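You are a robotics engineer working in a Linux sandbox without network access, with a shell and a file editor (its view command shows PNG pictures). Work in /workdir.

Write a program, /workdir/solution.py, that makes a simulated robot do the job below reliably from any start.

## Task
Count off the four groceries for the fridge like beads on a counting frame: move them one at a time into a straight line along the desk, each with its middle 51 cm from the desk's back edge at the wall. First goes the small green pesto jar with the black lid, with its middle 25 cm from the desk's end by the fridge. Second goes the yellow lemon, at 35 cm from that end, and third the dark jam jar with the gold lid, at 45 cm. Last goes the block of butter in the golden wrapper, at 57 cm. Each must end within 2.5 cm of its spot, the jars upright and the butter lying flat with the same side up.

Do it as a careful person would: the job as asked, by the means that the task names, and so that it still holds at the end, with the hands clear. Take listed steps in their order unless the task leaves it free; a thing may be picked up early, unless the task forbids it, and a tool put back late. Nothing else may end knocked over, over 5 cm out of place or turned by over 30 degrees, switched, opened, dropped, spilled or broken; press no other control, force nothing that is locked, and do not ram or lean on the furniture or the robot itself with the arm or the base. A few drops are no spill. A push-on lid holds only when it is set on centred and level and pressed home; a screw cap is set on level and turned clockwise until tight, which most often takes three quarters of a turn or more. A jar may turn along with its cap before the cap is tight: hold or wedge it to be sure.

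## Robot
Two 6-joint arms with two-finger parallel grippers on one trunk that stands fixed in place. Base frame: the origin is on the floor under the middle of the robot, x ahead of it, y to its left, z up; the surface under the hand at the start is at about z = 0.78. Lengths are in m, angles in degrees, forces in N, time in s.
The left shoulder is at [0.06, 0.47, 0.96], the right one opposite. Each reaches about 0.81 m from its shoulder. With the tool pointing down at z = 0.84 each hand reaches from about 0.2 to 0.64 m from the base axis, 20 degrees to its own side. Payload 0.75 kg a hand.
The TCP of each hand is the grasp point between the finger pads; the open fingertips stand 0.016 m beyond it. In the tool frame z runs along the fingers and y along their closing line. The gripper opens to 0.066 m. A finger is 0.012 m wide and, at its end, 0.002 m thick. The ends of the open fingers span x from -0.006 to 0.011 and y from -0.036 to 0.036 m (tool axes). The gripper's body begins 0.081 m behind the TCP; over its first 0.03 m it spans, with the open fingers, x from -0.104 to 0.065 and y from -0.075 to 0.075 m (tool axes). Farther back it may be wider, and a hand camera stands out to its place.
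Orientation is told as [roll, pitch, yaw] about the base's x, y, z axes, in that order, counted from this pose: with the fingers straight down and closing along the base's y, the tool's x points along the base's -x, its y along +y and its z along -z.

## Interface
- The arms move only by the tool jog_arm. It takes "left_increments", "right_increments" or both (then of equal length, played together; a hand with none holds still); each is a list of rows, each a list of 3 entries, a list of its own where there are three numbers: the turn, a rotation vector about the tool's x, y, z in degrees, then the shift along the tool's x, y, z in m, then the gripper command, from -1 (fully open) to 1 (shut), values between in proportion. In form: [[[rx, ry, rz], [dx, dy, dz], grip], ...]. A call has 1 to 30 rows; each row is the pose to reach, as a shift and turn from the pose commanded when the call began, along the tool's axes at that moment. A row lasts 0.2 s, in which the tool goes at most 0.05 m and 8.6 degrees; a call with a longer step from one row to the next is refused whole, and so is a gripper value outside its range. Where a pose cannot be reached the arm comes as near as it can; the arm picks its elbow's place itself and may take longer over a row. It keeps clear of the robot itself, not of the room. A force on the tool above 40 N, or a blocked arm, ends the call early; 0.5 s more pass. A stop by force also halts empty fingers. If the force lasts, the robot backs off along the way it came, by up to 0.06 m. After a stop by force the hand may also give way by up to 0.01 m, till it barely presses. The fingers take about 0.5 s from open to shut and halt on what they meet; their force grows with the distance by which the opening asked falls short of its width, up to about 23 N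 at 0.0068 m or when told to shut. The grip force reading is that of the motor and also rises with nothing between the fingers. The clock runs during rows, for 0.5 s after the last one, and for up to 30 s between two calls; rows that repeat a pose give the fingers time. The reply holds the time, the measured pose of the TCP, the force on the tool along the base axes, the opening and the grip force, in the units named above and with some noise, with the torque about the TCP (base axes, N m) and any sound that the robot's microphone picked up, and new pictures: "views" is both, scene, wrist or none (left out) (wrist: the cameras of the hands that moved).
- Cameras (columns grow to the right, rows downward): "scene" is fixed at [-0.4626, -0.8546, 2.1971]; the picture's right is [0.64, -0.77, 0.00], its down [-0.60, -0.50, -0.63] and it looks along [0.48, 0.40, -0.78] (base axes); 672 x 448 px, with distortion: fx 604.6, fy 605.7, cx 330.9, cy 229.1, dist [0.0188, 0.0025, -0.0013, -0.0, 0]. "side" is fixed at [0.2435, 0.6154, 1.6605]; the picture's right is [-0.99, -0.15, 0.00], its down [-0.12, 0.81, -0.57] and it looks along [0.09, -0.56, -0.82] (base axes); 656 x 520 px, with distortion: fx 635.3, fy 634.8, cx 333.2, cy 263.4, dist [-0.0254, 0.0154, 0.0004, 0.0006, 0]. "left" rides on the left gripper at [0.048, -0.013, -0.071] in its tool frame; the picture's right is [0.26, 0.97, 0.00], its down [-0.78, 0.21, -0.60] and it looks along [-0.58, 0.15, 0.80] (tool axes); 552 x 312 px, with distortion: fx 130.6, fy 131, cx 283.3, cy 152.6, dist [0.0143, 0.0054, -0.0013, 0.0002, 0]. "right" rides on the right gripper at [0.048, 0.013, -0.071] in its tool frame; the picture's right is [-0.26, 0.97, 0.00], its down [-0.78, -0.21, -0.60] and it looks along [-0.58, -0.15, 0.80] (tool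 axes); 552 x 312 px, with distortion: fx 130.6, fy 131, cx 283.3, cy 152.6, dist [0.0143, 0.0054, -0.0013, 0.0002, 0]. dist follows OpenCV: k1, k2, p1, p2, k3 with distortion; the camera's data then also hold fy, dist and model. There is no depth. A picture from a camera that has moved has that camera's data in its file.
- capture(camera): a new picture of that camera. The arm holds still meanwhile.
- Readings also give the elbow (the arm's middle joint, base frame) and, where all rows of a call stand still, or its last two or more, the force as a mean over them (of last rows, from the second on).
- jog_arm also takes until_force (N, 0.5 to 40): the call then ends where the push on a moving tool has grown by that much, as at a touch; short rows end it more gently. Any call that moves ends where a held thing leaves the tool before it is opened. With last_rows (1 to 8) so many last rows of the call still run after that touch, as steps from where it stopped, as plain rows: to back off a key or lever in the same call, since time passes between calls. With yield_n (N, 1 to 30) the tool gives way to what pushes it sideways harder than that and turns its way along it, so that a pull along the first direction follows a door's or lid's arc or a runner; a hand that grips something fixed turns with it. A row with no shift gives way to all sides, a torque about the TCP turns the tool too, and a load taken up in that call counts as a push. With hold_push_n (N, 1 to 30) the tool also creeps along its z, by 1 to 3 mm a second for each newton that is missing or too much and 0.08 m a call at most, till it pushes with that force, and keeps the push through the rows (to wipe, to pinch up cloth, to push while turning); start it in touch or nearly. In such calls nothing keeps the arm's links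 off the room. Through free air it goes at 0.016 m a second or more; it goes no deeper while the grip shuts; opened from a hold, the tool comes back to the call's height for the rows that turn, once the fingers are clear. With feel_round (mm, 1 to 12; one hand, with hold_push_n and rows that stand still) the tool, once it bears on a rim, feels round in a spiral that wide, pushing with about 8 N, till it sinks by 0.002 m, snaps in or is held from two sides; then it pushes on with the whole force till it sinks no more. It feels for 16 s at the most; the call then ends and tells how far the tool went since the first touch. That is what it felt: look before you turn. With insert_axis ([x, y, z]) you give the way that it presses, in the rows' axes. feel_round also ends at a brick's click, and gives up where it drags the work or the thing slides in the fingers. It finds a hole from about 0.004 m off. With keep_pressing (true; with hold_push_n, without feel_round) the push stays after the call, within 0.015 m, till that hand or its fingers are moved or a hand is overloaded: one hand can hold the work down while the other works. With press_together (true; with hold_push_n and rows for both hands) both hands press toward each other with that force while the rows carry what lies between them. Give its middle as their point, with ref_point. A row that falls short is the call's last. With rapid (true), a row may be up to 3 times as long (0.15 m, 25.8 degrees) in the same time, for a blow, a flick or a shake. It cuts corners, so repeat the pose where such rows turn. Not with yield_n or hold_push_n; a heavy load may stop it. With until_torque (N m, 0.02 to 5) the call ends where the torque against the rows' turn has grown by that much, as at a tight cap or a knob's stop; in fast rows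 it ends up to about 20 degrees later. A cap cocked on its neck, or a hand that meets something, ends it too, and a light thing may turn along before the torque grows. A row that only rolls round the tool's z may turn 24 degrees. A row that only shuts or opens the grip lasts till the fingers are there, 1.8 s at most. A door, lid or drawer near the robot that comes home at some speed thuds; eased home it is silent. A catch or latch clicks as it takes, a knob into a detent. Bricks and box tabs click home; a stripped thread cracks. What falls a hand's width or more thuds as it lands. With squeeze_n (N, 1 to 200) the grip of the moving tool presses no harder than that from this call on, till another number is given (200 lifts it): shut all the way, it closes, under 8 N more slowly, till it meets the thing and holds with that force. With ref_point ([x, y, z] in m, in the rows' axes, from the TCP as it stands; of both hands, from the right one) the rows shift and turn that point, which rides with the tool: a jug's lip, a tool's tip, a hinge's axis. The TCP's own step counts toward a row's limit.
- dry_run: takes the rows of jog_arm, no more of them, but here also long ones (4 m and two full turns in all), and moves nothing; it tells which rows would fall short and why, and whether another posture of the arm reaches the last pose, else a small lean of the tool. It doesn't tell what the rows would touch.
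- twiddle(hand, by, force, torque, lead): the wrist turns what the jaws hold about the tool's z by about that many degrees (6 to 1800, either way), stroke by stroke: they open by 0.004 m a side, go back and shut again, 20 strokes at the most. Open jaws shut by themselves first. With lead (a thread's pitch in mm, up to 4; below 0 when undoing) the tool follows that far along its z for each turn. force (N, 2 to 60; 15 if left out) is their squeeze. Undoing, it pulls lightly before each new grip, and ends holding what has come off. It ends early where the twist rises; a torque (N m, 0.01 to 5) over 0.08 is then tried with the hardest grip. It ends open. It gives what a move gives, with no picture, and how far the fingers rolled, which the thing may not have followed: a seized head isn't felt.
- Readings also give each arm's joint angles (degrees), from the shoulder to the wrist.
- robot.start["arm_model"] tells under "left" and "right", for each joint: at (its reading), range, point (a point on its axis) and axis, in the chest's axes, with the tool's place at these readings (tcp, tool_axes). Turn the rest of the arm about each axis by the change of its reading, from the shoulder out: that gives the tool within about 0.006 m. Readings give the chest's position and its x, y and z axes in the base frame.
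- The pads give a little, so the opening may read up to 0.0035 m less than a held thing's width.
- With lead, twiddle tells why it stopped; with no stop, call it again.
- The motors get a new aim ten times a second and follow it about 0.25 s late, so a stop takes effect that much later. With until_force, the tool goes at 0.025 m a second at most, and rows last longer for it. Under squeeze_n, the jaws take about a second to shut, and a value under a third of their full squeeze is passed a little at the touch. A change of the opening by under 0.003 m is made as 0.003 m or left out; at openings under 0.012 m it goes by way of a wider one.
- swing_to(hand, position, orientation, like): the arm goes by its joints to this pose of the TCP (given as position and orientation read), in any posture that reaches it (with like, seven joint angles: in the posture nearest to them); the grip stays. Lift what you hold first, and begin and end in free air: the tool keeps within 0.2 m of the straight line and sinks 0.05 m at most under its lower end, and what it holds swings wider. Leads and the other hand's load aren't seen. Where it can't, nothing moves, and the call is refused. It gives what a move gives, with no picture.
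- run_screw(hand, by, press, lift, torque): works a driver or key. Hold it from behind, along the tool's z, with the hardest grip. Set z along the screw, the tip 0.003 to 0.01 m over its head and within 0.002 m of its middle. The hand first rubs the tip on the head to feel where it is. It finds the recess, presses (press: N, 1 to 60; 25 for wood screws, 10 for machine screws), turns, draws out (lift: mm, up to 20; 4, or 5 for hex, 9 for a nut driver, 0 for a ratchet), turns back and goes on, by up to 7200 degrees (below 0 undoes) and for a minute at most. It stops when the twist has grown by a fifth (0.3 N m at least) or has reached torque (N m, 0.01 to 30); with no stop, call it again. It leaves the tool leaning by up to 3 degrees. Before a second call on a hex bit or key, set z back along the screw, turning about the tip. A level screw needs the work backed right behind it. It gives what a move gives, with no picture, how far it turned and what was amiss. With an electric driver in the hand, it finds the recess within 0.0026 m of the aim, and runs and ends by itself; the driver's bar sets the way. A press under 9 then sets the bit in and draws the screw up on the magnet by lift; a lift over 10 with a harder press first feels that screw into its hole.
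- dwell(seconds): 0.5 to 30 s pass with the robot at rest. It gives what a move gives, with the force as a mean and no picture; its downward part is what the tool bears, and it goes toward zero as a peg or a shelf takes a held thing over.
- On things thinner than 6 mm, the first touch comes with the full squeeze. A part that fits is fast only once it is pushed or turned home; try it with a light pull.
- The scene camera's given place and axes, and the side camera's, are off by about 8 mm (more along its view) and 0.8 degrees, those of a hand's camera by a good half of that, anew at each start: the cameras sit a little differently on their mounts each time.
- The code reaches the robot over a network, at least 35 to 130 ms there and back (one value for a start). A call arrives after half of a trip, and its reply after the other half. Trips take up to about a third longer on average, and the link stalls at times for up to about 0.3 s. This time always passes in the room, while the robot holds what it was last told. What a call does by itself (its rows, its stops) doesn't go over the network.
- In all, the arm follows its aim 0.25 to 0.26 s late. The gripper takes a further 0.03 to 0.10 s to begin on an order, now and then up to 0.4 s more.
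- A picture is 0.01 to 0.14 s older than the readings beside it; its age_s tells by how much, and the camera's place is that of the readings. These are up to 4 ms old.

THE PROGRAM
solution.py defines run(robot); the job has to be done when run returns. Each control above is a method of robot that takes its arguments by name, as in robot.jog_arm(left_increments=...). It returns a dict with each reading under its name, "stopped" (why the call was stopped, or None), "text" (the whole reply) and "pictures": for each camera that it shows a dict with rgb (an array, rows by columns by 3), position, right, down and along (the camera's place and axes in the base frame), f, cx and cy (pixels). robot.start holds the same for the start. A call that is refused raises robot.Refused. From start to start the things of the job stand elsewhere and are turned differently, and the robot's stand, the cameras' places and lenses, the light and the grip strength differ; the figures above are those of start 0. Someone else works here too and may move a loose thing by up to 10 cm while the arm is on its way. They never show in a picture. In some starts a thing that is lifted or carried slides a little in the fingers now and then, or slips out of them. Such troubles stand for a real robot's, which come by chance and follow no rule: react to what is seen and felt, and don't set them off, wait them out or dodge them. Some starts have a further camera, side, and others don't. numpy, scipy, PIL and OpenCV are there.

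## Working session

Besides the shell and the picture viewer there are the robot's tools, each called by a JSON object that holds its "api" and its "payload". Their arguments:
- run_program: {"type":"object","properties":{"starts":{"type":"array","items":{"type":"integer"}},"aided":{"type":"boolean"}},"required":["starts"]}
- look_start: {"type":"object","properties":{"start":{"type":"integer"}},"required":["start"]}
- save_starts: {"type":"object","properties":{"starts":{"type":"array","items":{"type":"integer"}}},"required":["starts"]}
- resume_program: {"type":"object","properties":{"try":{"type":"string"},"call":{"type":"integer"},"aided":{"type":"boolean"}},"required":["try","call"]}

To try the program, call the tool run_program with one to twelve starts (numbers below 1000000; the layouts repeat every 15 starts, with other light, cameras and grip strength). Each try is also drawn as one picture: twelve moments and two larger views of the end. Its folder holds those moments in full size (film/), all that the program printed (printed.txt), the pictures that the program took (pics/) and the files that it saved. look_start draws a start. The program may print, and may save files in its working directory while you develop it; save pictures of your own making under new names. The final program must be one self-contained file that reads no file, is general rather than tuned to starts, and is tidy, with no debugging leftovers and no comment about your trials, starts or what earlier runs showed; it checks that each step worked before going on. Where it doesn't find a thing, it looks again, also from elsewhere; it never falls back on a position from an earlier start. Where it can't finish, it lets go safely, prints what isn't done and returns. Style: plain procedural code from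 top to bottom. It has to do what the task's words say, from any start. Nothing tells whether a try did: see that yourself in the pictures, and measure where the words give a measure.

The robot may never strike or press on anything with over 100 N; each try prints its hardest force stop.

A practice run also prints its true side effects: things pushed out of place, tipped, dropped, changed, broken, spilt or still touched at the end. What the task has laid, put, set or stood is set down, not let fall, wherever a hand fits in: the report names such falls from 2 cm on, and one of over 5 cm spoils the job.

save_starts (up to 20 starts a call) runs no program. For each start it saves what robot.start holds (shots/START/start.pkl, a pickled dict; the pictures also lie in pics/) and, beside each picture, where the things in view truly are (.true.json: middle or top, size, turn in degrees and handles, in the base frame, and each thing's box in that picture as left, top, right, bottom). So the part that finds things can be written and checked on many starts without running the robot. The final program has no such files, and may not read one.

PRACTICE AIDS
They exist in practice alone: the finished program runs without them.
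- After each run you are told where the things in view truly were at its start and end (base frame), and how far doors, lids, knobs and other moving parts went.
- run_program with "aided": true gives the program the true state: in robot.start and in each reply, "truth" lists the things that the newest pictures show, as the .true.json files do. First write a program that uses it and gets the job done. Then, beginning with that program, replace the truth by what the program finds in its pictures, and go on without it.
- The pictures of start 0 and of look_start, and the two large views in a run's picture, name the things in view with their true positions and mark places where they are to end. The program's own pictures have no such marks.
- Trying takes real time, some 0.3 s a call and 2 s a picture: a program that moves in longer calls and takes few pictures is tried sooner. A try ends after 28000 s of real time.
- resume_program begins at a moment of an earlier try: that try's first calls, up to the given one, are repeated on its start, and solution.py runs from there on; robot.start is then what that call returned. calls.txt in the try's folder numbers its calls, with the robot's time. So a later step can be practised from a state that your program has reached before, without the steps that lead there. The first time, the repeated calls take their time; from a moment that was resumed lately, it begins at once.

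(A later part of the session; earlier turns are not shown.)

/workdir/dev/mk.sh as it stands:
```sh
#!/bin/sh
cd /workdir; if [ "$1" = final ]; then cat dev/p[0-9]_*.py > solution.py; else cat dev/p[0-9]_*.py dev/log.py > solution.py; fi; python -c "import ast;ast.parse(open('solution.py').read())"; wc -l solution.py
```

```bash
cd /workdir; cat dev/p2_vision.py dev/p3_survey.py
```

```text
# ---------------------------------------------------------------- pictures

def sample(image, pixels, outside=0.0):
    flat = np.clip(pixels, -100, 5000).reshape(-1, 2).astype(np.float32)
    count = len(flat)
    grid = np.resize(flat, (count // 1024 + 1, 1024, 2))
    values = cv2.remap(image, grid, None, cv2.INTER_LINEAR, borderValue=(outside,) * 4)
    return values.reshape(-1, *image.shape[2:])[:count].reshape(pixels.shape[:-1] + image.shape[2:])


def ramp(values, low, high):
    return np.clip((values - low) / (high - low), 0, 1)


def cover(free, view, parts):
    """A copy of the mask free, with 0 where the picture shows one of the convex parts."""
    free = free.copy()
    place, axes = camera_pose(view)
    for part in parts:
        part = part[(part - place) @ axes[2] > 0.03]
        if len(part) > 2:
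            cv2.fillConvexPoly(free, cv2.convexHull(project(view, part).round().astype(np.int32)), 0)
    return free


def robot_mask(view, reading):
    """1 where the picture is free of the robot's arms, fingers and stand, else 0."""
    free = np.ones(view["size"], np.float32)
    parts = []
    for hand in HANDS:
        tcp, tool = read_pose(reading, hand)
        if hand == view["camera"]:
            for side in (-1, 1):
                outline = project(view, placed(view, "fingers", FINGER * [1, side, 1]))
                far = [tip + 40 * (base - tip) for base, tip in (outline[[3, 2]], outline[[0, 1]])]
                corners = np.array([outline[1], outline[2], *far]).round().astype(np.int32)
                cv2.fillPoly(free, [corners], 0)
                cv2.polylines(free, [corners], True, 0, 7)
            continue
        elbow, wrist = np.array(reading[hand + "_elbow"]), tcp - 0.2 * tool[:, 2]
        for a, b in ((SHOULDER[hand] - 0.1 * UP, SHOULDER[hand]), (SHOULDER[hand], elbow), (elbow, wrist)):
            parts.append(np.concatenate([end + ring(0.055, z, 8) for end in (a, b) for z in (-0.04, 0.04)]))
        for half_x, half_y, levels in (((-0.02, 0.02), 0.06, (0.025, -0.09)), ((-0.13, 0.07), 0.035, (-0.06, -0.2)),
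                                       ((-0.05, 0.05), 0.085, (-0.06, -0.13))):
            parts.append(np.array([[x, y, z] for x in half_x for y in (-half_y, half_y) for z in levels]) @ tool.T + tcp)
    for y in np.arange(-0.6, 0.6, 0.1):
        parts.append(np.array([[x, y + dy, z] for x in (0.0, STAND_FRONT + 0.005) for dy in (0, 0.1)
                               for z in (STAND_TOP - 0.03, STAND_TOP)]))
    return cover(free, view, parts)


def without_others(view, name):
    """The view with all other groceries masked out."""
    others = [on_desk(STATE[other], bulk_points(other)) for other in standing() if other != name]
    return {**view, "free": cover(view["free"], view, others)}


def make_view(reading, camera):
    """A picture with its camera's data and its colours, taken relative to the desk's colour."""
    picture = reading["pictures"][camera]
    view = {"camera": camera, "reading": reading, "size": picture["rgb"].shape[:2], "dist": picture.get("dist", np.zeros(5)),
            "f": np.array([picture["f"], picture.get("fy", picture["f"])]),
            "centre": np.array([picture["cx"], picture["cy"]]), "place": np.array(picture["position"]),
            "axes": np.array([picture["right"], picture["down"], picture["along"]])}
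    if camera in HANDS:
        view["tcp"], view["tool"] = read_pose(reading, camera)
        view["place"] = (view["place"] - view["tcp"]) @ view["tool"]
        view["axes"] = view["axes"] @ view["tool"]
        error, novelty = np.zeros(6), 1.0
        if camera in LAST_VIEW:  # a hand's error changes slowly with its posture
            last = LAST_VIEW[camera]
            error = STATE[last["error"]]
            novelty = min(1.0, 0.25 + 3 * np.linalg.norm(view["tcp"] - last["tcp"])
                          + 0.5 * np.linalg.norm(view["tool"] - last["tool"]))
        view["error"] = f"hand error {next(PICTURE_NUMBERS)}"
        declare(view["error"], error * (1 - 0.3 * novelty ** 2), novelty * np.repeat([0.006, 0.05], 3))
        LAST_VIEW[camera] = view
    if camera not in STATE:
        scale = 0.55 if camera in HANDS else 1.0
        declare(camera, np.zeros(6), scale * np.array([0.005, 0.005, 0.01, 0.009, 0.009, 0.009]))
    view["free"] = robot_mask(view, reading)
    rgb = cv2.GaussianBlur(picture["rgb"].astype(np.float32), (0, 0), 0.8)
    x, y = np.meshgrid(np.arange(0.22, 0.85, 0.01), np.arange(-0.5, 0.3, 0.01))
    pixels = project(view, np.stack([x, y, np.full_like(x, DESK_Z)], -1).reshape(-1, 3))
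    pixels = np.unique(pixels.round(), axis=0)
    colours = sample(rgb, pixels)[sample(view["free"], pixels) > 0.99]
    if len(colours) < 50:
        colours = rgb.reshape(-1, 3)
    brightness = colours.sum(1)
    desk = np.maximum(np.median(colours[brightness >= 0.6 * np.percentile(brightness, 80)], 0), 1)
    red, green, blue = cv2.split(rgb / desk)
    view["light"] = (red + green) / 2
    gold = view["light"] - blue
    yellow = ramp(gold / (view["light"] + 0.1), 0.2, 0.4) * ramp(red - green, -0.02, 0.04)
    view["vivid"] = ramp(gold - blue, 0.5, 0.8)
    view["green"] = ramp(green - np.maximum(red, blue), 0.01, 0.05) * ramp(green, 0.75, 0.6)
    view["dark"] = -np.minimum(green + 2 * np.maximum(green - blue, 0), 1)
    view["black"] = ramp(view["dark"], -0.55, -0.3)
    patches = cv2.findContours((yellow > 0.5).astype(np.uint8), cv2.RETR_EXTERNAL, cv2.CHAIN_APPROX_SIMPLE)[0]
    view["yellow"] = np.maximum(yellow, cv2.drawContours(np.zeros_like(yellow), patches, -1, 1.0, -1))
    # Gold edges are located in nearly linear light, where blur does not shift them.
    red, green, blue = cv2.split(cv2.GaussianBlur((picture["rgb"] / desk) ** 1.6, (0, 0), 0.8))
    view["gold"] = (red + green) / 2 - blue
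    return view


def find_edges(view, name, points, normals, channel, reach, least):
    """Match model points to the steepest fall of a channel along their outward normals."""
    steps = np.arange(-reach - 1, reach + 1.1, 0.5)
    pixels = project(view, placed(view, name, points))
    probes = pixels[:, None] + steps[:, None] * normals[:, None]
    along = normals[:, None, ::-1] * [1, -1]
    profile = sum(sample(view[channel], probes + side * along) for side in (-1, 0, 1)) / 3
    fall = profile[:, :-2] - profile[:, 2:]
    peaks = fall[:, 1:-1] * (fall[:, 1:-1] >= np.maximum(fall[:, :-2], fall[:, 2:]))
    best = 1 + (peaks / (1 + 0.5 * (steps[2:-2] / reach) ** 2)).argmax(1)
    before, peak, after = (fall[np.arange(len(fall)), best + i] for i in (-1, 0, 1))
    shift = steps[best + 1] + 0.25 * np.clip((after - before) / np.maximum(2 * peak - before - after, 1e-6), -1, 1)
    edges = pixels + shift[:, None] * normals
    free = np.ones_like(view["free"]) if name == "fingers" else view["free"]
    seen = np.min([sample(free, edges + side * normals) for side in (-2, 0, 2)], 0) > 0.99
    good = seen & (peak > least) & (peak >= np.maximum(before, after))
    return {"view": view, "name": name, "points": points[good], "normals": normals[good], "edges": edges[good],
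            "seen": seen.sum(), "reach": reach}


def along_lines(view, name, starts, ends, shares, inside):
    """Points on model lines and their picture normals, facing away from the inside point(s)."""
    points = starts + shares[:, None] * (ends - starts)
    pixels, ahead, inner = (project(view, placed(view, name, p)) for p in
                            (points, points + 0.01 * (ends - starts), points + 0.05 * (inside - points)))
    normals = (ahead - pixels)[:, ::-1] * [1, -1]
    normals /= np.maximum(np.linalg.norm(normals, axis=1, keepdims=True), 1e-9)
    return points, normals * np.sign(((pixels - inner) * normals).sum(1))[:, None]


def match_thing(view, name, reach):
    shape = SHAPE[name]
    place, axes = camera_pose(view)
    local = (placed(view, name, shape) - place) @ axes.T
    flat = local[:, :2] / np.maximum(local[:, 2:], 1e-3)
    order = cv2.convexHull((flat * 1e3).astype(np.float32), returnPoints=False)[:, 0]
    order = np.r_[order, order[0]]
    hull, length = shape[order], np.r_[0, np.cumsum(np.linalg.norm(np.diff(flat[order], axis=0), axis=1))]
    spots = np.interp((np.arange(60) + 0.5) / 60 * length[-1], length, np.arange(len(hull)))
    side = spots.astype(int)
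    points, normals = along_lines(view, name, hull[side], hull[side + 1], spots - side, shape.mean(0))
    channel = "dark" if name == "pesto jar" else "yellow" if reach > 4 else "gold"  # yellow is blind to print
    return find_edges(view, name, points, normals, channel, reach, 0.035)


def match_fingers(view, reach):
    side = np.repeat([0, 1, 2], [14, 6, 14])
    shares = np.concatenate([np.linspace(0.05, 0.95, 14), np.linspace(0.25, 0.75, 6), np.linspace(0.08, 0.95, 14)])
    both = []
    for finger in (FINGER * [1, -1, 1], FINGER):
        both.append(along_lines(view, "fingers", finger[side], finger[side + 1], shares, finger.mean(0)))
    points, normals = (np.concatenate(part) for part in zip(*both))
    return find_edges(view, "fingers", points, -normals, "light", reach, 0.06)


def share_fitting(match, tolerance=1.0):
    """The share of the visible outline that lies on edges."""
    return (abs(misfit(match)) < tolerance).sum() / max(match["seen"], 1)


def calibrate_hand_camera(view):
    """Find how the camera sits on its hand from the outline of the open fingers."""
    for reach in (14, 10, 6, 3, 2):
        match = match_fingers(view, reach)
        if len(match["points"]) < 10:
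            return None
        solve([match], [view["camera"]], 3)
    return match if share_fitting(match) > 0.65 else None


def search(view, name, near, radius, step=0.006):
    """The pose within radius of near at which the picture's colours best show the thing, and its score."""
    x, y = np.meshgrid(*[np.arange(-radius, radius + 1e-6, step)] * 2)
    spots = np.c_[x.ravel(), y.ravel()][np.hypot(x, y).ravel() <= radius] + near[:2]
    shape, colour = SHAPE[name], view["black" if name == "pesto jar" else "yellow"]
    shape = shape[::1 + len(shape) // 30 // 2 * 2]
    middles = project(view, np.c_[spots, np.full(len(spots), DESK_Z + shape[:, 2].mean())])
    keep = (sample(cv2.blur(colour * view["free"], (9, 9)), middles) > 0.1) & (spots[:, 0] > STAND_FRONT)
    spots, middles = spots[keep], middles[keep][:, None]
    best = (0.0, None)
    if not len(spots):
        return best
    for yaw in [0.0] if name in ROUND else np.arange(0, np.pi, np.pi / 12):
        pixels = project(view, on_desk([0, 0, yaw], shape) + np.c_[spots, np.zeros(len(spots))][:, None]) - middles
        rim = np.take_along_axis(pixels, (pixels @ ring(1, 0, 12)[:, :2].T).argmax(1)[..., None], 1)
        rim = np.concatenate([rim, (rim + np.roll(rim, 1, 1)) / 2], 1)
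        inner = middles + np.concatenate([0.55 * rim, 0.9 * rim], 1)
        outer = middles + np.concatenate([1.15 * rim, 1.35 * rim], 1)
        seen_in, seen_out = sample(view["free"], inner), sample(view["free"], outer)

        def mean(image, pixels, seen):
            return (sample(image, pixels) * seen).sum(1) / np.maximum(seen.sum(1), 1)

        score = mean(colour, inner, seen_in) - mean(colour, outer, seen_out)
        if name == "pesto jar":
            body = middles + np.concatenate([1.1 * rim, 1.4 * rim, 1.8 * rim], 1)
            score *= 0.5 + 0.5 * ramp(mean(view["green"], body, sample(view["free"], body)), 0, 0.05)
        else:
            vivid = mean(view["vivid"], inner, seen_in)
            score *= 0.4 + 0.6 * (ramp(vivid, 0.15, 0.5) if name == "lemon" else ramp(vivid, 0.6, 0.25))
        score *= ramp(seen_out.mean(1), 0.2, 0.7)
        if score.max() > best[0]:
            best = (float(score.max()), np.r_[spots[score.argmax()], yaw])
    return best


def refine(view, name, guess, spread, matcher, reaches, tolerance):
    """Edges that outline a thing in one picture, from a rough pose; None if it does not fit. STATE is kept."""
    saved, prior = dict(STATE), dict(PRIOR)
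    declare(name, guess, spread)
    for reach in reaches:
        match = matcher(reach)
        if len(match["points"]) < 12:
            match = None
            break
        solve([match], [name] + ([view["error"]] if "error" in view else []), 3)
    if match:
        match["pose"], match["quality"] = STATE[name], share_fitting(match, tolerance)
    for table, old in ((STATE, saved), (PRIOR, prior)):
        table.clear()
        table.update(old)
    return match if match and match["quality"] > 0.6 else None


def fit_thing(view, name, guess):
    size = 0.03 * view["f"][0] / np.linalg.norm(on_desk(guess, SHAPE[name]).mean(0) - camera_pose(view)[0])
    match = refine(view, name, guess, [0.02, 0.02, 0.001 if name in ROUND else 0.5],
                   lambda reach: match_thing(view, name, reach),
                   [max(2.0, round(share * size)) for share in (0.4, 0.3, 0.2, 0.12, 0.05)], max(1.0, size / 30))
    return {**match, "size": size} if match and match["seen"] >= 24 else None


def fit_desk_edge(view, axis, near, reach):
    """Edges on the desk's back edge (axis 0) or end (axis 1), sought within reach of the corner near.

    The edge is the first straight fall in brightness on the way out from the middle of the desk.
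    """
    out, along = np.eye(3)[axis], -np.eye(3)[1 - axis]
    spots = np.linspace(0.03, 0.8 if axis == 0 else 0.62, 70)
    line = np.r_[near[:2], DESK_Z] + spots[:, None] * along
    visible = sample(view["free"], project(view, line)) > 0.5
    pivot = spots[visible].mean() if visible.any() else spots.mean()
    offsets, slopes = np.arange(-reach, reach, 0.002), np.arange(-0.15, 0.151, 0.005)
    wide = np.arange(-reach - 0.13, reach + 0.13, 0.002)
    grid = line + wide[:, None, None] * out
    pixels = project(view, grid)
    normals = (project(view, grid + 0.001 * along) - pixels)[..., ::-1] * [1, -1]
    normals *= np.sign(((project(view, grid + 0.001 * out) - pixels) * normals).sum(-1, keepdims=True))
    normals /= np.maximum(np.linalg.norm(normals, axis=-1, keepdims=True), 1e-9)
    inner, outer = (sample(view["light"], pixels + side * normals) for side in (-1.3, 1.3))
    seen = (np.min([sample(view["free"], pixels + side * normals) for side in (-3, 3)], 0) > 0.99) & (inner > 0.4)
    fall = (inner - outer) / np.maximum(inner, 0.4) * seen
    fall /= 0.1 + abs(fall)
    rows = np.rint((offsets[:, None] + slopes[:, None, None] * (spots - pivot) - wide[0]) / 0.002).astype(int)
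    columns = np.arange(len(spots))
    scores = fall[rows, columns].sum(-1) / np.maximum(seen[rows, columns].sum(-1), 16)
    profile = scores.max(0)
    if profile.max() < 0.2:
        return None
    strong = profile >= max(0.2, 0.6 * profile.max())
    first = strong.argmax()
    column = first + profile[first:first + np.r_[strong[first:], False].argmin()].argmax()
    slope = slopes[scores[:, column].argmax()]
    guess = np.r_[near[:2] + (offsets[column] - slope * pivot) * out[:2], np.arctan(slope) * (1 - 2 * axis)]

    def matcher(reach):
        ends = np.tile(along, (len(spots), 1))
        points, normals = along_lines(view, "desk", 0 * ends, ends, spots, 0.3 * (along - out))
        return find_edges(view, "desk", points, normals, "light", reach, 0.012)

    match = refine(view, "desk", guess, np.r_[0.001 + 0.05 * out[:2], 0.1], matcher, (3, 2), 1.0)
    if match:
        match["axis"], match["offset"], match["score"] = axis, near[axis] + offsets[column], profile[column]
    return match


# ---------------------------------------------------------------- the desk and what stands on it

def alike(pose, yaw):
    """The same pose of a symmetric thing, with its yaw within a quarter turn of the given one."""
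    return np.r_[pose[:2], yaw + (pose[2] - yaw + np.pi / 2) % np.pi - np.pi / 2]


def locate(views, name, near, radius, least=0.4):
    """Matches for a thing, the best first, in the pictures that agree on where it is within radius of near."""
    views = [without_others(view, name) for view in views]
    hits = [search(view, name, near, radius, 0.005 if radius < 0.2 else 0.008) for view in views]
    hits = [(score, pose) for score, pose in hits if score > least]
    if not hits:
        return []
    agreeing = [[hit for hit in hits if np.linalg.norm(hit[1][:2] - pose[:2]) < 0.06] for _, pose in hits]
    chosen = max(agreeing, key=lambda group: sum(score ** 2 for score, _ in group))
    centre = np.median([pose for _, pose in chosen], 0)
    yaw = alike(max(chosen, key=lambda hit: hit[0])[1], near[2])[2]
    matches = []
    for view in views:
        score, pose = search(view, name, centre, 0.06 if len(views) > 1 else 0.01, 0.004 if len(views) > 1 else 0.002)
        match = fit_thing(view, name, alike(pose, yaw)) if score > 0.4 else None
        if match:
            matches.append({**match, "score": score})
    return sorted(matches, key=lambda match: -match["score"] * match["seen"])


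def expect(name, pose, spread):
    declare(name, pose, [spread, spread, 0.001 if name in ROUND else 0.3])


def adjust(matches, free):
    """Solve, dropping one by one the matches that cannot be brought to agree with the rest."""
    matches = list(matches)
    solve(matches, free, 10)
    while matches:
        errors = [np.median(abs(misfit(match))) / max(1, match.get("size", 0) / 30) for match in matches]
        if max(errors) < 1.3:
            break
        del matches[np.argmax(errors)]
        solve(matches, free, 4)
    return matches


def desk_edges(views, reach):
    views = [without_others(view, "desk") for view in views]
    matches = [fit_desk_edge(view, axis, STATE["desk"], reach) for view in views for axis in (0, 1)]
    return [match for match in matches if match]


def measure_desk(views, fingers):
    """Fit the desk's corner, the groceries and the cameras to the pictures; True if both edges were found."""
    declare("desk", [0.9, 0.4, 0.0], [0.3, 0.3, 0.02])
    matches = desk_edges(views, 0.2)
    for axis in (0, 1):
        offsets = [match["offset"] for match in matches if match["axis"] == axis]
        if not offsets:
            return False
        STATE["desk"][axis] = np.median(offsets)
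    for reach in (0.08, 0.04):
        matches = fingers + desk_edges(views, reach)
        for name in SEARCH_ORDER:
            found = locate(views, name, *((STATE[name], 0.05) if name in STATE else WHOLE_DESK))
            if found:
                expect(name, found[0]["pose"], 0.1)
            matches += found
        matches = adjust(matches, list(STATE))
    for name in standing():
        if any(match["name"] == name for match in matches):
            expect(name, STATE[name], 0.003)
        else:
            del STATE[name]
    return all(sum(match.get("axis") == axis for match in matches) >= 2 for axis in (0, 1))


def in_sight(view, name):
    """Whether the picture would show most of the thing at the place where it is expected."""
    view = without_others(view, name)
    return sample(view["free"], project(view, on_desk(STATE[name], SHAPE[name]))).mean() > 0.7


def update(views):
    """Fit the hands' errors and the groceries' places to new pictures; returns the groceries seen."""
    errors = [view["error"] for view in views if "error" in view]
    matches = desk_edges([view for view in views if "error" in view], 0.18)
    known = {}
    for name in SEARCH_ORDER:
        if name not in STATE:
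            found = locate(views, name, *WHOLE_DESK, least=0.55)
        else:
            found = locate(views, name, PRIOR[name][0], 0.04)
            if not found and any(in_sight(view, name) for view in views):
                found = locate(views, name, PRIOR[name][0], 0.16, least=0.55)
        if found:
            if name not in STATE:
                expect(name, found[0]["pose"], 0.05)
            known[name], STATE[name] = PRIOR[name], found[0]["pose"]
            matches += found
    if not matches:
        return []

    def shift(name):
        return np.linalg.norm(STATE[name][:2] - known[name][0][:2])

    for _ in range(5):  # a thing far from its known place has been moved and is no landmark
        for name, (pose, spread) in known.items():
            PRIOR[name] = (pose, np.maximum(spread, [0.7 * shift(name)] * 2 + [0]))
        solve(matches, errors + list(known), 2)
    matches = adjust(matches, errors + list(known))
    seen = [name for name in known if any(match["name"] == name for match in matches)]
    for name, (pose, spread) in known.items():
        PRIOR[name] = (pose, spread)
        if name not in seen:
            STATE[name] = pose.copy()
        elif shift(name) > 0.012 or spread[0] > 0.003:
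            expect(name, STATE[name], 0.003)
    return seen


def spot_of(name):
    return on_desk(STATE["desk"], np.array([SEAM - FROM_BACK, -FROM_END[name], 0]))[:2]


def off_spot(name):
    return np.linalg.norm(STATE[name][:2] - spot_of(name))
```

```bash
cd /workdir; cat dev/p4_plan.py
```

```text
# ---------------------------------------------------------------- planning

def tool_axes(yaw, tilt, lean=0):
    """The tool turned by yaw, tilted forward about its closing line and leaned sideways, in degrees."""
    return Rotation.from_euler("ZXY", [yaw, lean, -tilt], degrees=True).as_matrix() @ TOOL_DOWN


def grasp_pose(name, pose, grip):
    """The tool's pose that holds a grocery standing at pose; grip is the tool's axes in the grocery's."""
    axes = turn(UP * pose[2]) @ grip
    return on_desk(pose, UP * GRASP[name][0]) - axes @ PAD, axes


def box_distance(beside, above):
    """The distance from a solid, negative inside it, given the distances from its side and its top."""
    return np.hypot(np.maximum(beside, 0), np.maximum(above, 0)) + np.minimum(np.maximum(beside, above), 0)


def distance_to(points, name):
    length, width, radius, height = BULK[name]
    x, y, z = np.moveaxis((points - on_desk(STATE[name], np.zeros(3))) @ turn(UP * STATE[name][2]), -1, 0)
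    return box_distance(box_distance(abs(x) - length, abs(y) - width) - radius, z - height)


def clearance(points, name):
    """The least distance of each set of points from the robot's stand and the groceries other than name."""
    stand = box_distance(points[..., 0] - STAND_FRONT, points[..., 2] - STAND_TOP)
    return np.min([stand] + [distance_to(points, other) for other in standing() if other != name], 0).min(-1)


def posture(hand, position, axes):
    """The arm's stretch from shoulder to wrist (0.6 m at the most) and the wrist's bend in degrees."""
    wrist = position - 0.2 * axes[..., 2] - SHOULDER[hand]
    stretch = np.linalg.norm(wrist, axis=-1, keepdims=True)
    raised = UP - wrist * wrist[..., 2:] / stretch ** 2
    raised /= np.linalg.norm(raised, axis=-1, keepdims=True)
    forearm = wrist / 2 - raised * np.sqrt(np.maximum(0.303 ** 2 - stretch ** 2 / 4, 0))
    return stretch[..., 0], np.degrees(np.arccos(np.clip((forearm * axes[..., 2]).sum(-1) / 0.303, -1, 1)))


def strain(hand, name, position, axes):
    """A cost for holding a grocery with the arm stretched far or the wrist nearly straight."""
    stretch, bend = posture(hand, position, axes)
    return (np.maximum(stretch - EASY_STRETCH[name], 0) / 0.012) ** 2 + (np.maximum(25 - bend, 0) / 6) ** 2


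def bearing(vector):
    return np.degrees(np.arctan2(vector[1], vector[0]))


def awkwardness(hand, name, pose, grip):
    """A cost for taking or leaving a grocery at pose: strain, twist of the wrist and tight spaces."""
    position, axes = grasp_pose(name, pose, grip)
    yaw = bearing(np.cross(axes[:, 1], UP))
    twist = yaw - bearing(position - SHOULDER[hand])
    way = position - np.array([[0], [0.02], [0.04], [HOVER]]) * axes[:, 2]
    if posture(hand, way, axes)[0].max() > 0.592 or abs(yaw) > 140 or abs(twist) > 125:
        return np.inf
    room = clearance(GRIPPER @ axes.T + way[:, None], name).min()
    return strain(hand, name, position + CARRY * UP, axes) + (twist / 80) ** 2 + (max(0.025 - room, 0) / 0.008) ** 3


def choose_grasp(name, spot, failed):
    """The hand, grip and final pose that bring a grocery to spot most easily; None if it is out of reach.

    Grips like those in failed, a list of (hand, grip), are avoided.
    """
    start, best = STATE[name], (np.inf, None)
    yaws = range(-135, 136, 15) if name in ROUND else (0, 180)
    leans = (0, -10, 10, -20, 20, -27, 27) if name == "lemon" else (0,)
    for tilt, hand, yaw, lean in itertools.product(range(0, 71 if name in ROUND else 51, 5), HANDS, yaws, leans):
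        grip = tool_axes(yaw, tilt, lean)
        taking = awkwardness(hand, name, start, grip) + (tilt / 22) ** 2 + (lean / 15) ** 2
        taking += sum(2 * np.exp(-8 * np.linalg.norm(grip - other) ** 2) for used, other in failed if used == hand)
        for twist in np.radians(range(-90, 91, 15)):
            if taking >= best[0]:
                break
            end = np.r_[spot, start[2] + twist]
            crowding = max(0.02 - clearance(on_desk(end, bulk_points(name)), name), 0) / 0.008
            cost = taking + awkwardness(hand, name, end, grip) + crowding ** 2
            cost += (twist / (2.0 if name in ROUND else 0.5)) ** 2
            cost += strain(hand, name, *grasp_pose(name, (start + end) / 2, grip)) / 2
            if cost < best[0]:
                best = (cost, (hand, grip, end))
    return best[1]


def plan_path(hand, name, grip, start, end):
    """Poses that take a held grocery from start to end, and their height: low and round the others if possible."""
    xs = np.arange(min(start[0], end[0] - 0.12), max(start[0], end[0]) + 0.16, 0.01)
    ys = np.arange(min(start[1], end[1]) - 0.08, max(start[1], end[1]) + 0.1, 0.01)
    cells = np.stack(np.meshgrid(xs, ys, indexing="ij"), -1).reshape(-1, 2)
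    behind, ahead = (np.linalg.norm(cells - pose[:2], axis=1) for pose in (start, end))
    yaws = start[2] + (end[2] - start[2]) * behind / np.maximum(behind + ahead, 1e-6)
    turns = Rotation.from_rotvec(yaws[:, None] * UP).as_matrix()
    tcp = UP * GRASP[name][0] - grip @ PAD
    points = np.vstack([tcp, GRIPPER @ grip.T + tcp, bulk_points(name)]) @ turns.transpose(0, 2, 1)
    points += np.c_[cells, np.full(len(cells), DESK_Z)][:, None]
    here, there = KDTree(cells).query_pairs(0.025, output_type="ndarray").T
    best = (np.inf, None)
    for height, penalty in ((CARRY, 0), (CARRY + 0.06, 1.0), (CARRY + 0.11, 2.0)):
        room = clearance(points + (height - 0.015) * UP, name)
        toll = 1 + (np.maximum(0.04 - room, 0) / 0.015) ** 4
        toll += strain(hand, name, points[:, 0] + height * UP, turns @ grip) / 4
        lengths = np.linalg.norm(cells[here] - cells[there], axis=1) * (toll[here] + toll[there]) / 2
        graph = coo_matrix((lengths, (here, there)), shape=(len(cells), len(cells)))
        costs, towards = dijkstra(graph, directed=False, indices=ahead.argmin(), return_predecessors=True)
        path = [behind.argmin()]
        while towards[path[-1]] >= 0:
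            path.append(towards[path[-1]])
        if costs[path[0]] + penalty < best[0]:
            best = (costs[path[0]] + penalty, ([np.r_[cells[i], yaws[i]] for i in path[1:-1]] + [end], height))
    return best[1]


def in_the_way(name):
    """A grocery that stands on this one's spot and is not on its own."""
    rim = on_desk(np.r_[spot_of(name), STATE[name][2]], np.r_[bulk_points(name), np.zeros((1, 3))])
    for other in standing():
        if other != name and off_spot(other) > 0.025 and distance_to(rim, other).min() < 0.012:
            return other
    return None


def place_aside(name):
    """The nearest free place for a grocery, away from the line of spots."""
    line = spot_of(name)[0]
    places = [np.array([x, y]) for x in (line + 0.13, line - 0.11) for y in STATE[name][1] + np.arange(-0.12, 0.13, 0.02)]

    def cost(place):
        room = clearance(on_desk(np.r_[place, STATE[name][2]], bulk_points(name)), name)
        return np.linalg.norm(place - STATE[name][:2]) + 10 * max(0.05 - room, 0)

    return min(places, key=cost)
```

```bash
cd /workdir; cat dev/p5_act.py; cat dev/log.py
```

```text
# ---------------------------------------------------------------- moving and looking

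def jog(robot, hand, position, axes, wait=1, **options):
    """One call that moves the hand by what parts it from the pose; False if it was stopped."""
    tcp, tool = hand_pose(hand)
    rotation = Rotation.from_matrix(tool.T @ axes).as_rotvec(degrees=True)
    shift = (position - tcp) @ read_pose(NOW, hand)[1]
    count = 1 + int(max(np.linalg.norm(rotation) / 7, np.linalg.norm(shift) / 0.035))
    shares = np.minimum(np.arange(1, count + wait + 1) / count, 1)[:30]
    rows = [[(share * rotation).tolist(), (share * shift).tolist(), 1 if hand in HELD else -1] for share in shares]
    NOW.update(robot.jog_arm(**{hand + "_increments": rows}, **options))
    return not NOW["stopped"]


def reach(robot, hand, position, axes, tolerance):
    """Move to a pose in free air, making up for what friction holds back; True if the hand got there."""
    for _ in range(3):
        if not jog(robot, hand, position, axes):
            return False
        if np.linalg.norm(hand_pose(hand)[0] - position) < tolerance:
            return True
    return np.linalg.norm(hand_pose(hand)[0] - position) < 2 * tolerance


def upward_force(hand):
    return NOW[hand + "_wrist_force"][2]


def creep(robot, hand, target, axes, way, stride):
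    """Step along way to target, keeping to the line; tells how it ended: arrived, touched or stopped.

    The joints' friction also holds the hand back and shows as a force, so a touch needs more than DRAG.
    """
    for _ in range(30):
        tcp = hand_pose(hand)[0]
        left = (target - tcp) @ way
        if left < 0.3 * stride:
            return "arrived"
        step = min(left, stride)
        if not jog(robot, hand, tcp + 0.7 * (target - tcp - left * way) + step * way, axes):
            return "stopped"
        stalled = (hand_pose(hand)[0] - tcp) @ way < 0.6 * step
        if upward_force(hand) > DRAG[hand] + (2 if stalled else 6):
            return "touched"
    return "stopped"


def start_rising(robot, hand):
    """Turn the shoulder alone until it overcomes its friction, so that the hand then rises without a swerve."""
    first = NOW[hand + "_joint angles"][1]
    for _ in range(9):
        tcp, tool = hand_pose(hand)
        axis = np.cross(tcp - 0.2 * tool[:, 2] - SHOULDER[hand], UP)
        swing = turn(np.radians(0.8) * axis / np.linalg.norm(axis))
        if not jog(robot, hand, SHOULDER[hand] + swing @ (tcp - SHOULDER[hand]), swing @ tool):
            return False
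        if NOW[hand + "_joint angles"][1] < first - 0.25:
            break
    return True


def overhead(hand, position, axes):
    """A pose over position that clears the groceries and is within reach."""
    position = np.r_[position[:2], max(position[2], DESK_Z + 0.18)]
    inward = (SHOULDER[hand] - position) * [1, 1, 0]
    return position + max(posture(hand, position, axes)[0] - 0.58, 0) * inward / np.linalg.norm(inward), axes


def travel(robot, hand, position, axes):
    """Go to a pose by way of the air over the groceries; True if the hand got there."""
    tcp, tool = hand_pose(hand)
    if tcp[2] < DESK_Z + 0.165 and not reach(robot, hand, *overhead(hand, tcp, tool), 0.015):
        return False
    if position[2] < DESK_Z + 0.165 and not reach(robot, hand, *overhead(hand, position, axes), 0.025):
        return False
    return reach(robot, hand, position, axes, 0.02)


def go_to_post(robot, post):
    for hand, (*position, yaw, tilt) in POSTS[post].items():
        if np.linalg.norm(hand_pose(hand)[0] - position) > 0.04:
            travel(robot, hand, np.array(position), tool_axes(yaw, tilt))


def photograph(robot, cameras):
    """New views from those of the cameras that the robot has."""
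    return [make_view({**NOW, **robot.capture(camera=camera)}, camera)
            for camera in cameras if camera in robot.start["pictures"]]


def survey(robot):
    """Measure the desk, the groceries and the cameras from several posts; True if the desk was found."""
    views = [make_view(robot.start, camera) for camera in robot.start["pictures"]]
    fingers = []
    for post in ("near", "far", "rest"):
        go_to_post(robot, post)
        views += photograph(robot, HANDS + FIXED)
        fingers += [match for match in (calibrate_hand_camera(LAST_VIEW[hand]) for hand in HANDS) if match]
    for view in views:
        view["free"] = robot_mask(view, view["reading"])
    return measure_desk(views, fingers)


def seek(robot, name):
    """Look for a grocery from one post after another, first near its last place, then all over the desk."""
    for post in ("rest", "near", "close", "far", "near", "rest"):
        go_to_post(robot, post)
        if name in update(photograph(robot, HANDS + FIXED)):
            return True
        if post == "close":
            STATE.pop(name, None)
    return False


# ---------------------------------------------------------------- handling one grocery

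def line_up(robot, hand, name, grip):
    """Bring the open fingers to just over a grocery, watching it; False if it is not where it was."""
    planned = STATE[name].copy()
    height, width, _ = GRASP[name]
    entry = 0.016 - PAD[2] + (BULK[name][3] - height + 0.008 * abs(grip[2, 0])) / -grip[2, 2]
    slack = max(0.0007, (OPEN - width) / 2 - 0.003)
    position, axes = grasp_pose(name, planned, grip)
    DRAG[hand] = 6.0
    if not travel(robot, hand, position - HOVER * axes[:, 2], axes):
        return False
    for _ in range(16):
        seen = update(photograph(robot, [hand]))
        if name not in seen or np.linalg.norm(STATE[name][:2] - planned[:2]) > 0.02:
            return False
        position, axes = grasp_pose(name, STATE[name], grip)
        tcp, tool = hand_pose(hand)
        across, sideways, depth = (position - tcp) @ axes
        gap, skew = depth - entry, Rotation.from_matrix(tool.T @ axes).magnitude()
        if gap > 0.003:
            DRAG[hand] = max(DRAG[hand], upward_force(hand))
        if gap < 0.007 and abs(sideways) < slack and abs(across) < 0.004:
            return True
        gap = max(0.003, 0.45 * gap, min(0.03, np.hypot(across, sideways)))
        if not jog(robot, hand, position - (entry + gap) * axes[:, 2], axes if gap > 0.01 or skew > 0.05 else tool):
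            return False
    return False


def holds(hand, name):
    return abs(NOW[hand + "_grip_width"] - GRASP[name][1] + 0.002) < 0.008


def take(robot, hand, name, grip):
    """Slide the fingers round a grocery and close them; True if it is held."""
    position, axes = grasp_pose(name, STATE[name], grip)
    creep(robot, hand, position, hand_pose(hand)[1], axes[:, 2], 0.003)
    if (position - hand_pose(hand)[0]) @ axes[:, 2] > 0.005:
        return False
    HELD[hand] = name
    return jog(robot, hand, *hand_pose(hand), wait=4, squeeze_n=GRASP[name][2]) and holds(hand, name)


def carry(robot, hand, name, grip, end):
    """Lift the held grocery and carry it to over end; False if it slipped out or the way was blocked."""
    def over(pose, height):
        position, axes = grasp_pose(name, pose, grip)
        return position + height * UP, axes

    path, height = plan_path(hand, name, grip, STATE[name], end)
    if not start_rising(robot, hand) or creep(robot, hand, *over(STATE[name], height), UP, 0.012) != "arrived":
        return False
    for pose in path + [end]:
        if not holds(hand, name) or not jog(robot, hand, *over(pose, height)):
            return False
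    return holds(hand, name)


def pose_under(hand, name, grip):
    """The pose on the desk over which the hand holds a grocery."""
    tcp, tool = hand_pose(hand)
    axes = tool @ grip.T
    return np.r_[(tcp + tool @ PAD)[:2], np.arctan2(axes[1, 0], axes[0, 0])]


def set_down(robot, hand, name, grip, pose):
    """Lower the held grocery at pose until the desk bears it; True if it does."""
    position, axes = grasp_pose(name, pose, grip)
    outcome = creep(robot, hand, position + 0.008 * UP, axes, -UP, 0.008)
    if outcome == "arrived":
        outcome = creep(robot, hand, position - 0.015 * UP, axes, -UP, 0.003)
    return outcome != "stopped" and holds(hand, name)


def let_go(robot, hand, name, grip):
    """Open the fingers and draw them back."""
    if HELD.pop(hand, None):
        expect(name, pose_under(hand, name, grip) * [1, 1, name not in ROUND], 0.02)
        jog(robot, hand, *hand_pose(hand), wait=3, squeeze_n=200)
    tcp, tool = hand_pose(hand)
    start_rising(robot, hand)
    creep(robot, hand, tcp - 0.03 * tool[:, 2], tool, -tool[:, 2], 0.01)
    clear = grasp_pose(name, STATE[name], grip)[0][2] - HOVER * tool[2, 2]
    if hand_pose(hand)[0][2] < clear:
        reach(robot, hand, tcp + (clear - tcp[2]) / tool[2, 2] * tool[:, 2], tool, 0.015)


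def bring(robot, name, spot, failed):
    """One attempt at moving a grocery to spot; returns whether it was set down there and the groceries seen after."""
    plan = choose_grasp(name, spot, failed)
    if plan is None:
        return False, []
    hand, grip, end = plan
    done = (line_up(robot, hand, name, grip) and take(robot, hand, name, grip)
            and carry(robot, hand, name, grip, end) and set_down(robot, hand, name, grip, end))
    if not done:
        failed.append((hand, grip))
    if not done and hand in HELD:
        jog(robot, hand, *hand_pose(hand), wait=3)
        if holds(hand, name):
            set_down(robot, hand, name, grip, pose_under(hand, name, grip))
    let_go(robot, hand, name, grip)
    views = photograph(robot, [hand])
    go_to_post(robot, "rest")
    return done, update(views + photograph(robot, FIXED))


# ---------------------------------------------------------------- the job

def line_them_up(robot):
    """Keep moving the first grocery that is off its spot; returns the names of those not done."""
    tolerance, tries = dict.fromkeys(FROM_END, 0.011), dict.fromkeys(FROM_END, 0)
    failed = {name: [] for name in FROM_END}
    while True:
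        undone = [name for name in FROM_END if name not in STATE or off_spot(name) > tolerance[name]]
        if not undone:
            return []
        name = undone[0]
        for earlier in list(FROM_END)[:list(FROM_END).index(name)]:
            tolerance[earlier] = 0.021
        tries[name] += 1
        if tries[name] > 8 or (name not in STATE and not seek(robot, name)):
            return undone
        go_to_post(robot, "rest")
        blocker = in_the_way(name)
        moved, spot = (blocker, place_aside(blocker)) if blocker else (name, spot_of(name))
        done, seen = bring(robot, moved, spot, failed[moved])
        if done and not blocker:
            tolerance[name] = min(tolerance[name] + 0.002, 0.021)
        if moved not in seen and not seek(robot, moved):
            return undone


def run(robot):
    for table in (STATE, PRIOR, NOW, LAST_VIEW, HELD):
        table.clear()
    NOW.update(robot.start)
    declare("height", [0], [0.003])
    if not survey(robot):
        print("Not done: the desk's edges were not found, so nothing was moved.")
        return
    left = line_them_up(robot)
    go_to_post(robot, "rest")
    for name in FROM_END:
        where = f"{100 * off_spot(name):.1f} cm from its spot" if name in STATE else "not found"
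        print(f"{'Not done' if name in left else 'Done'}: {name}, {where}.")


import pickle as _pk, traceback as _tb, time as _tm
np.set_printoptions(precision=1, suppress=True, linewidth=220)
_TN={'pesto jar':'green pesto jar','lemon':'lemon','jam jar':'blueberry jam jar','butter':'butter pack'}
_T={}
class _Rec:
    def __init__(s, r):
        s.r = r; s.start = r.start; s.Refused = r.Refused; s.log = [('start', {}, r.start)]
        _T.update({t['name']:t for t in r.start.get('truth',[])})
    def __getattr__(s, n):
        def f(**k):
            before=dict(NOW)
            out = getattr(s.r, n)(**k); s.log.append((n, k, out))
            _T.update({t['name']:t for t in out.get('truth',[])})
            if n=='jog_arm':
                h='left' if 'left_increments' in k else 'right'; row=k[h+'_increments'][-1]
                p0,R0=read_pose(before,h); p1,R1=read_pose(out,h)
                print(f"  [{len(s.log)-1}] t{out['t']:.0f} {h[0]} n{len(k[h+'_increments'])} cmd",R0@row[1]*1e3,'got',(p1-p0)*1e3,'at',p1*1e3,'rot %.1f'%np.linalg.norm(row[0]),'F',np.array(out[h+'_wrist_force']),'w %.1f f %.1f'%(out[h+'_grip_width']*1e3,out[h+'_finger_force']),out['stopped'] or '',
                      *[l for l in out['text'].split('\n') if 'short' in l or 'sound' in l or 'heard' in l],
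                      *['T%s tilt %s'%(np.array(_T[_TN[m]]['centre'])*1e3,_T[_TN[m]].get('tilt')) for m in HELD.values() if _TN[m] in _T])
            return out
        return f
def _wrap(name, fn):
    f=globals()[name]
    def g(*a,**k):
        out=f(*a,**k); fn(out,*a,**k); return out
    globals()[name]=g
def _st():
    return ' '.join('%s%s%s'%(n[:3],np.r_[STATE[n][:2]*1e3,np.degrees(STATE[n][2:3]) if n not in ROUND else []].round(1),
        ('e%s'%((STATE[n][:2]-_T[_TN[n]]['centre'][:2])*1e3).round() if _TN[n] in _T else '')) for n in standing())
def _u(out,views):
    e=[STATE[v['error']] for v in views if 'error' in v]
    print(' LOOK',[v['camera'] for v in views],[n[:3] for n in out],*[(x[:3]*1e3,np.degrees(x[3:])) for x in e][:0],*['%s%s'%(x[:3]*1e3,np.degrees(x[3:])) for x in e],_st())
_wrap('update',_u)
_wrap('survey',lambda o,r: print('SURVEY',o,'spot',spot_of('jam jar')*1e3,'yaw %.2f'%np.degrees(STATE['desk'][2]),'h',STATE['height']*1e3,_st()))
_wrap('choose_grasp',lambda o,n,s,f: print('PLAN',n,o and (o[0],Rotation.from_matrix(turn(UP*STATE[n][2])@o[1]@TOOL_DOWN).as_euler('ZXY',degrees=True),o[2][:2]*1e3,round(float(np.degrees(o[2][2]-STATE[n][2]))))))
_wrap('plan_path',lambda o,*a: print('PATH',len(o[0]),o[1]))
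for _n in ('line_up','take','carry','set_down','creep','seek'):
    _wrap(_n,lambda o,r,*a,_n=_n: print('==',_n,[x for x in a if isinstance(x,str)],o))
_run = run
def run(robot):
    rec = _Rec(robot); t0=_tm.process_time()
    try:
        _run(rec)
    except Exception:
        print(_tb.format_exc())
    print('cpu %.0f'%(_tm.process_time()-t0))
    _pk.dump(rec.log, open('log.pkl', 'wb'))
```

```bash
cd /workdir; dev/mk.sh; cat dev/lg.sh; cat dev/lib.py; cat dev/rp.py
```

```text
1049 solution.py
#!/bin/sh
# lg.sh run pattern count [occurrence]
sed -e 's/  */ /g' -e 's/\[ /[/g' -e 's/ \]/]/g' -e 's/ w 6[56]\.. f 0\..//' -e 's/ rot / r/' -e 's/ t[0-9]* \([lr]\) n[0-9]*/\1/' -e 's/hand out of reach.*(row [0-9]*: /OOR:/' /workdir/runs/$1/printed.txt | awk -v p="$2" -v k="${4:-1}" '$0~p{c++} c>=k' | grep -v '^== creep.*arrived' | head -n $3 | cut -c1-${W:-170}
import glob as _g
for _f in sorted(_g.glob('/workdir/dev/p[0-9]_*.py')): exec(compile(open(_f).read(),_f,'exec'))
import util as U, pickle, time
np.set_printoptions(precision=2,suppress=True,linewidth=200)
TN={'pesto jar':'green pesto jar','lemon':'lemon','jam jar':'blueberry jam jar','butter':'butter pack'}
def reset():
    for t in (STATE, PRIOR, NOW, LAST_VIEW, HELD): t.clear()
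    declare('height',[0],[0.003])
def load(path):
    L=pickle.load(open(f'/workdir/runs/{path}/log.pkl','rb')); last={}; out=[]
    for n,k,r in L:
        last={**last,**r}; out.append((n,k,last))
    return out
def set_truth(s):
    reset(); st,T=U.shot(s); cx,cy,_=T['desk top fridge end']['top']
    declare('desk',[cx+.36-SEAM,cy+.41,0],[1,1,1])
    for n in SHAPE: expect(n,np.r_[T[TN[n]]['centre'][:2],np.pi/2 if n=='lemon' else 0],.003)
import lib
from lib import *
class Stop(Exception): pass
class Fake:
    Refused=KeyError
    def __init__(s,path,stop):
        s.L=pickle.load(open(f'/workdir/runs/{path}/log.pkl','rb')); s.start=s.L[0][2]; s.i=0; s.stop=stop
    def __getattr__(s,n):
        def f(**k):
            s.i+=1
            if s.i>s.stop or s.i>=len(s.L) or s.L[s.i][0]!=n: raise Stop((s.i,n))
            return s.L[s.i][2]
        return f
LAST={}
_adj=lib.adjust
def adjust(ms,free):
    out=_adj(ms,free); LAST['all']=ms; LAST['kept']=out; LAST['state']=dict(STATE); return out
lib.adjust=adjust
def replay(path,stop):
    f=Fake(path,stop)
    try: lib.run(f)
    except Stop as e: print('stopped',e)
    return f
def show(v,ms,S=2):
    im=U.bgr(v['reading']['pictures'][v['camera']],S); im[cv2.resize(v['free'],None,fx=S,fy=S)<.5]//=2
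    for m in ms:
        if m['view']['reading'] is v['reading'] and m['view']['camera']==v['camera']:
            for e,r in zip(m['edges'],misfit(m)): cv2.circle(im,tuple(((e+.5)*S).astype(int)),1,(0,255,0) if abs(r)<1 else (0,0,255),-1)
    return im
if __name__=='__main__':
    import sys; ims=[]
    for stop in map(int,sys.argv[2:]):
        f=replay(sys.argv[1],stop); c=f.L[stop][1].get('camera')
        v=LAST_VIEW[c] if c in HANDS else make_view({**NOW,**f.L[stop][2]},c)
        print([(m['name'],m.get('axis'),len(m['points']),m['seen'],round(m['score'],2),np.median(misfit(m)).round(2),any(m is k for k in LAST['kept'])) for m in LAST['all'] if m['name'] in STATE])
        ims.append(show(v,[m for m in LAST['all'] if m['name'] in STATE],2 if len(sys.argv)<5 else 1))
    cv2.imwrite('../viz/a.png',U.mont(ims,1 if len(ims)<3 else 2))
```

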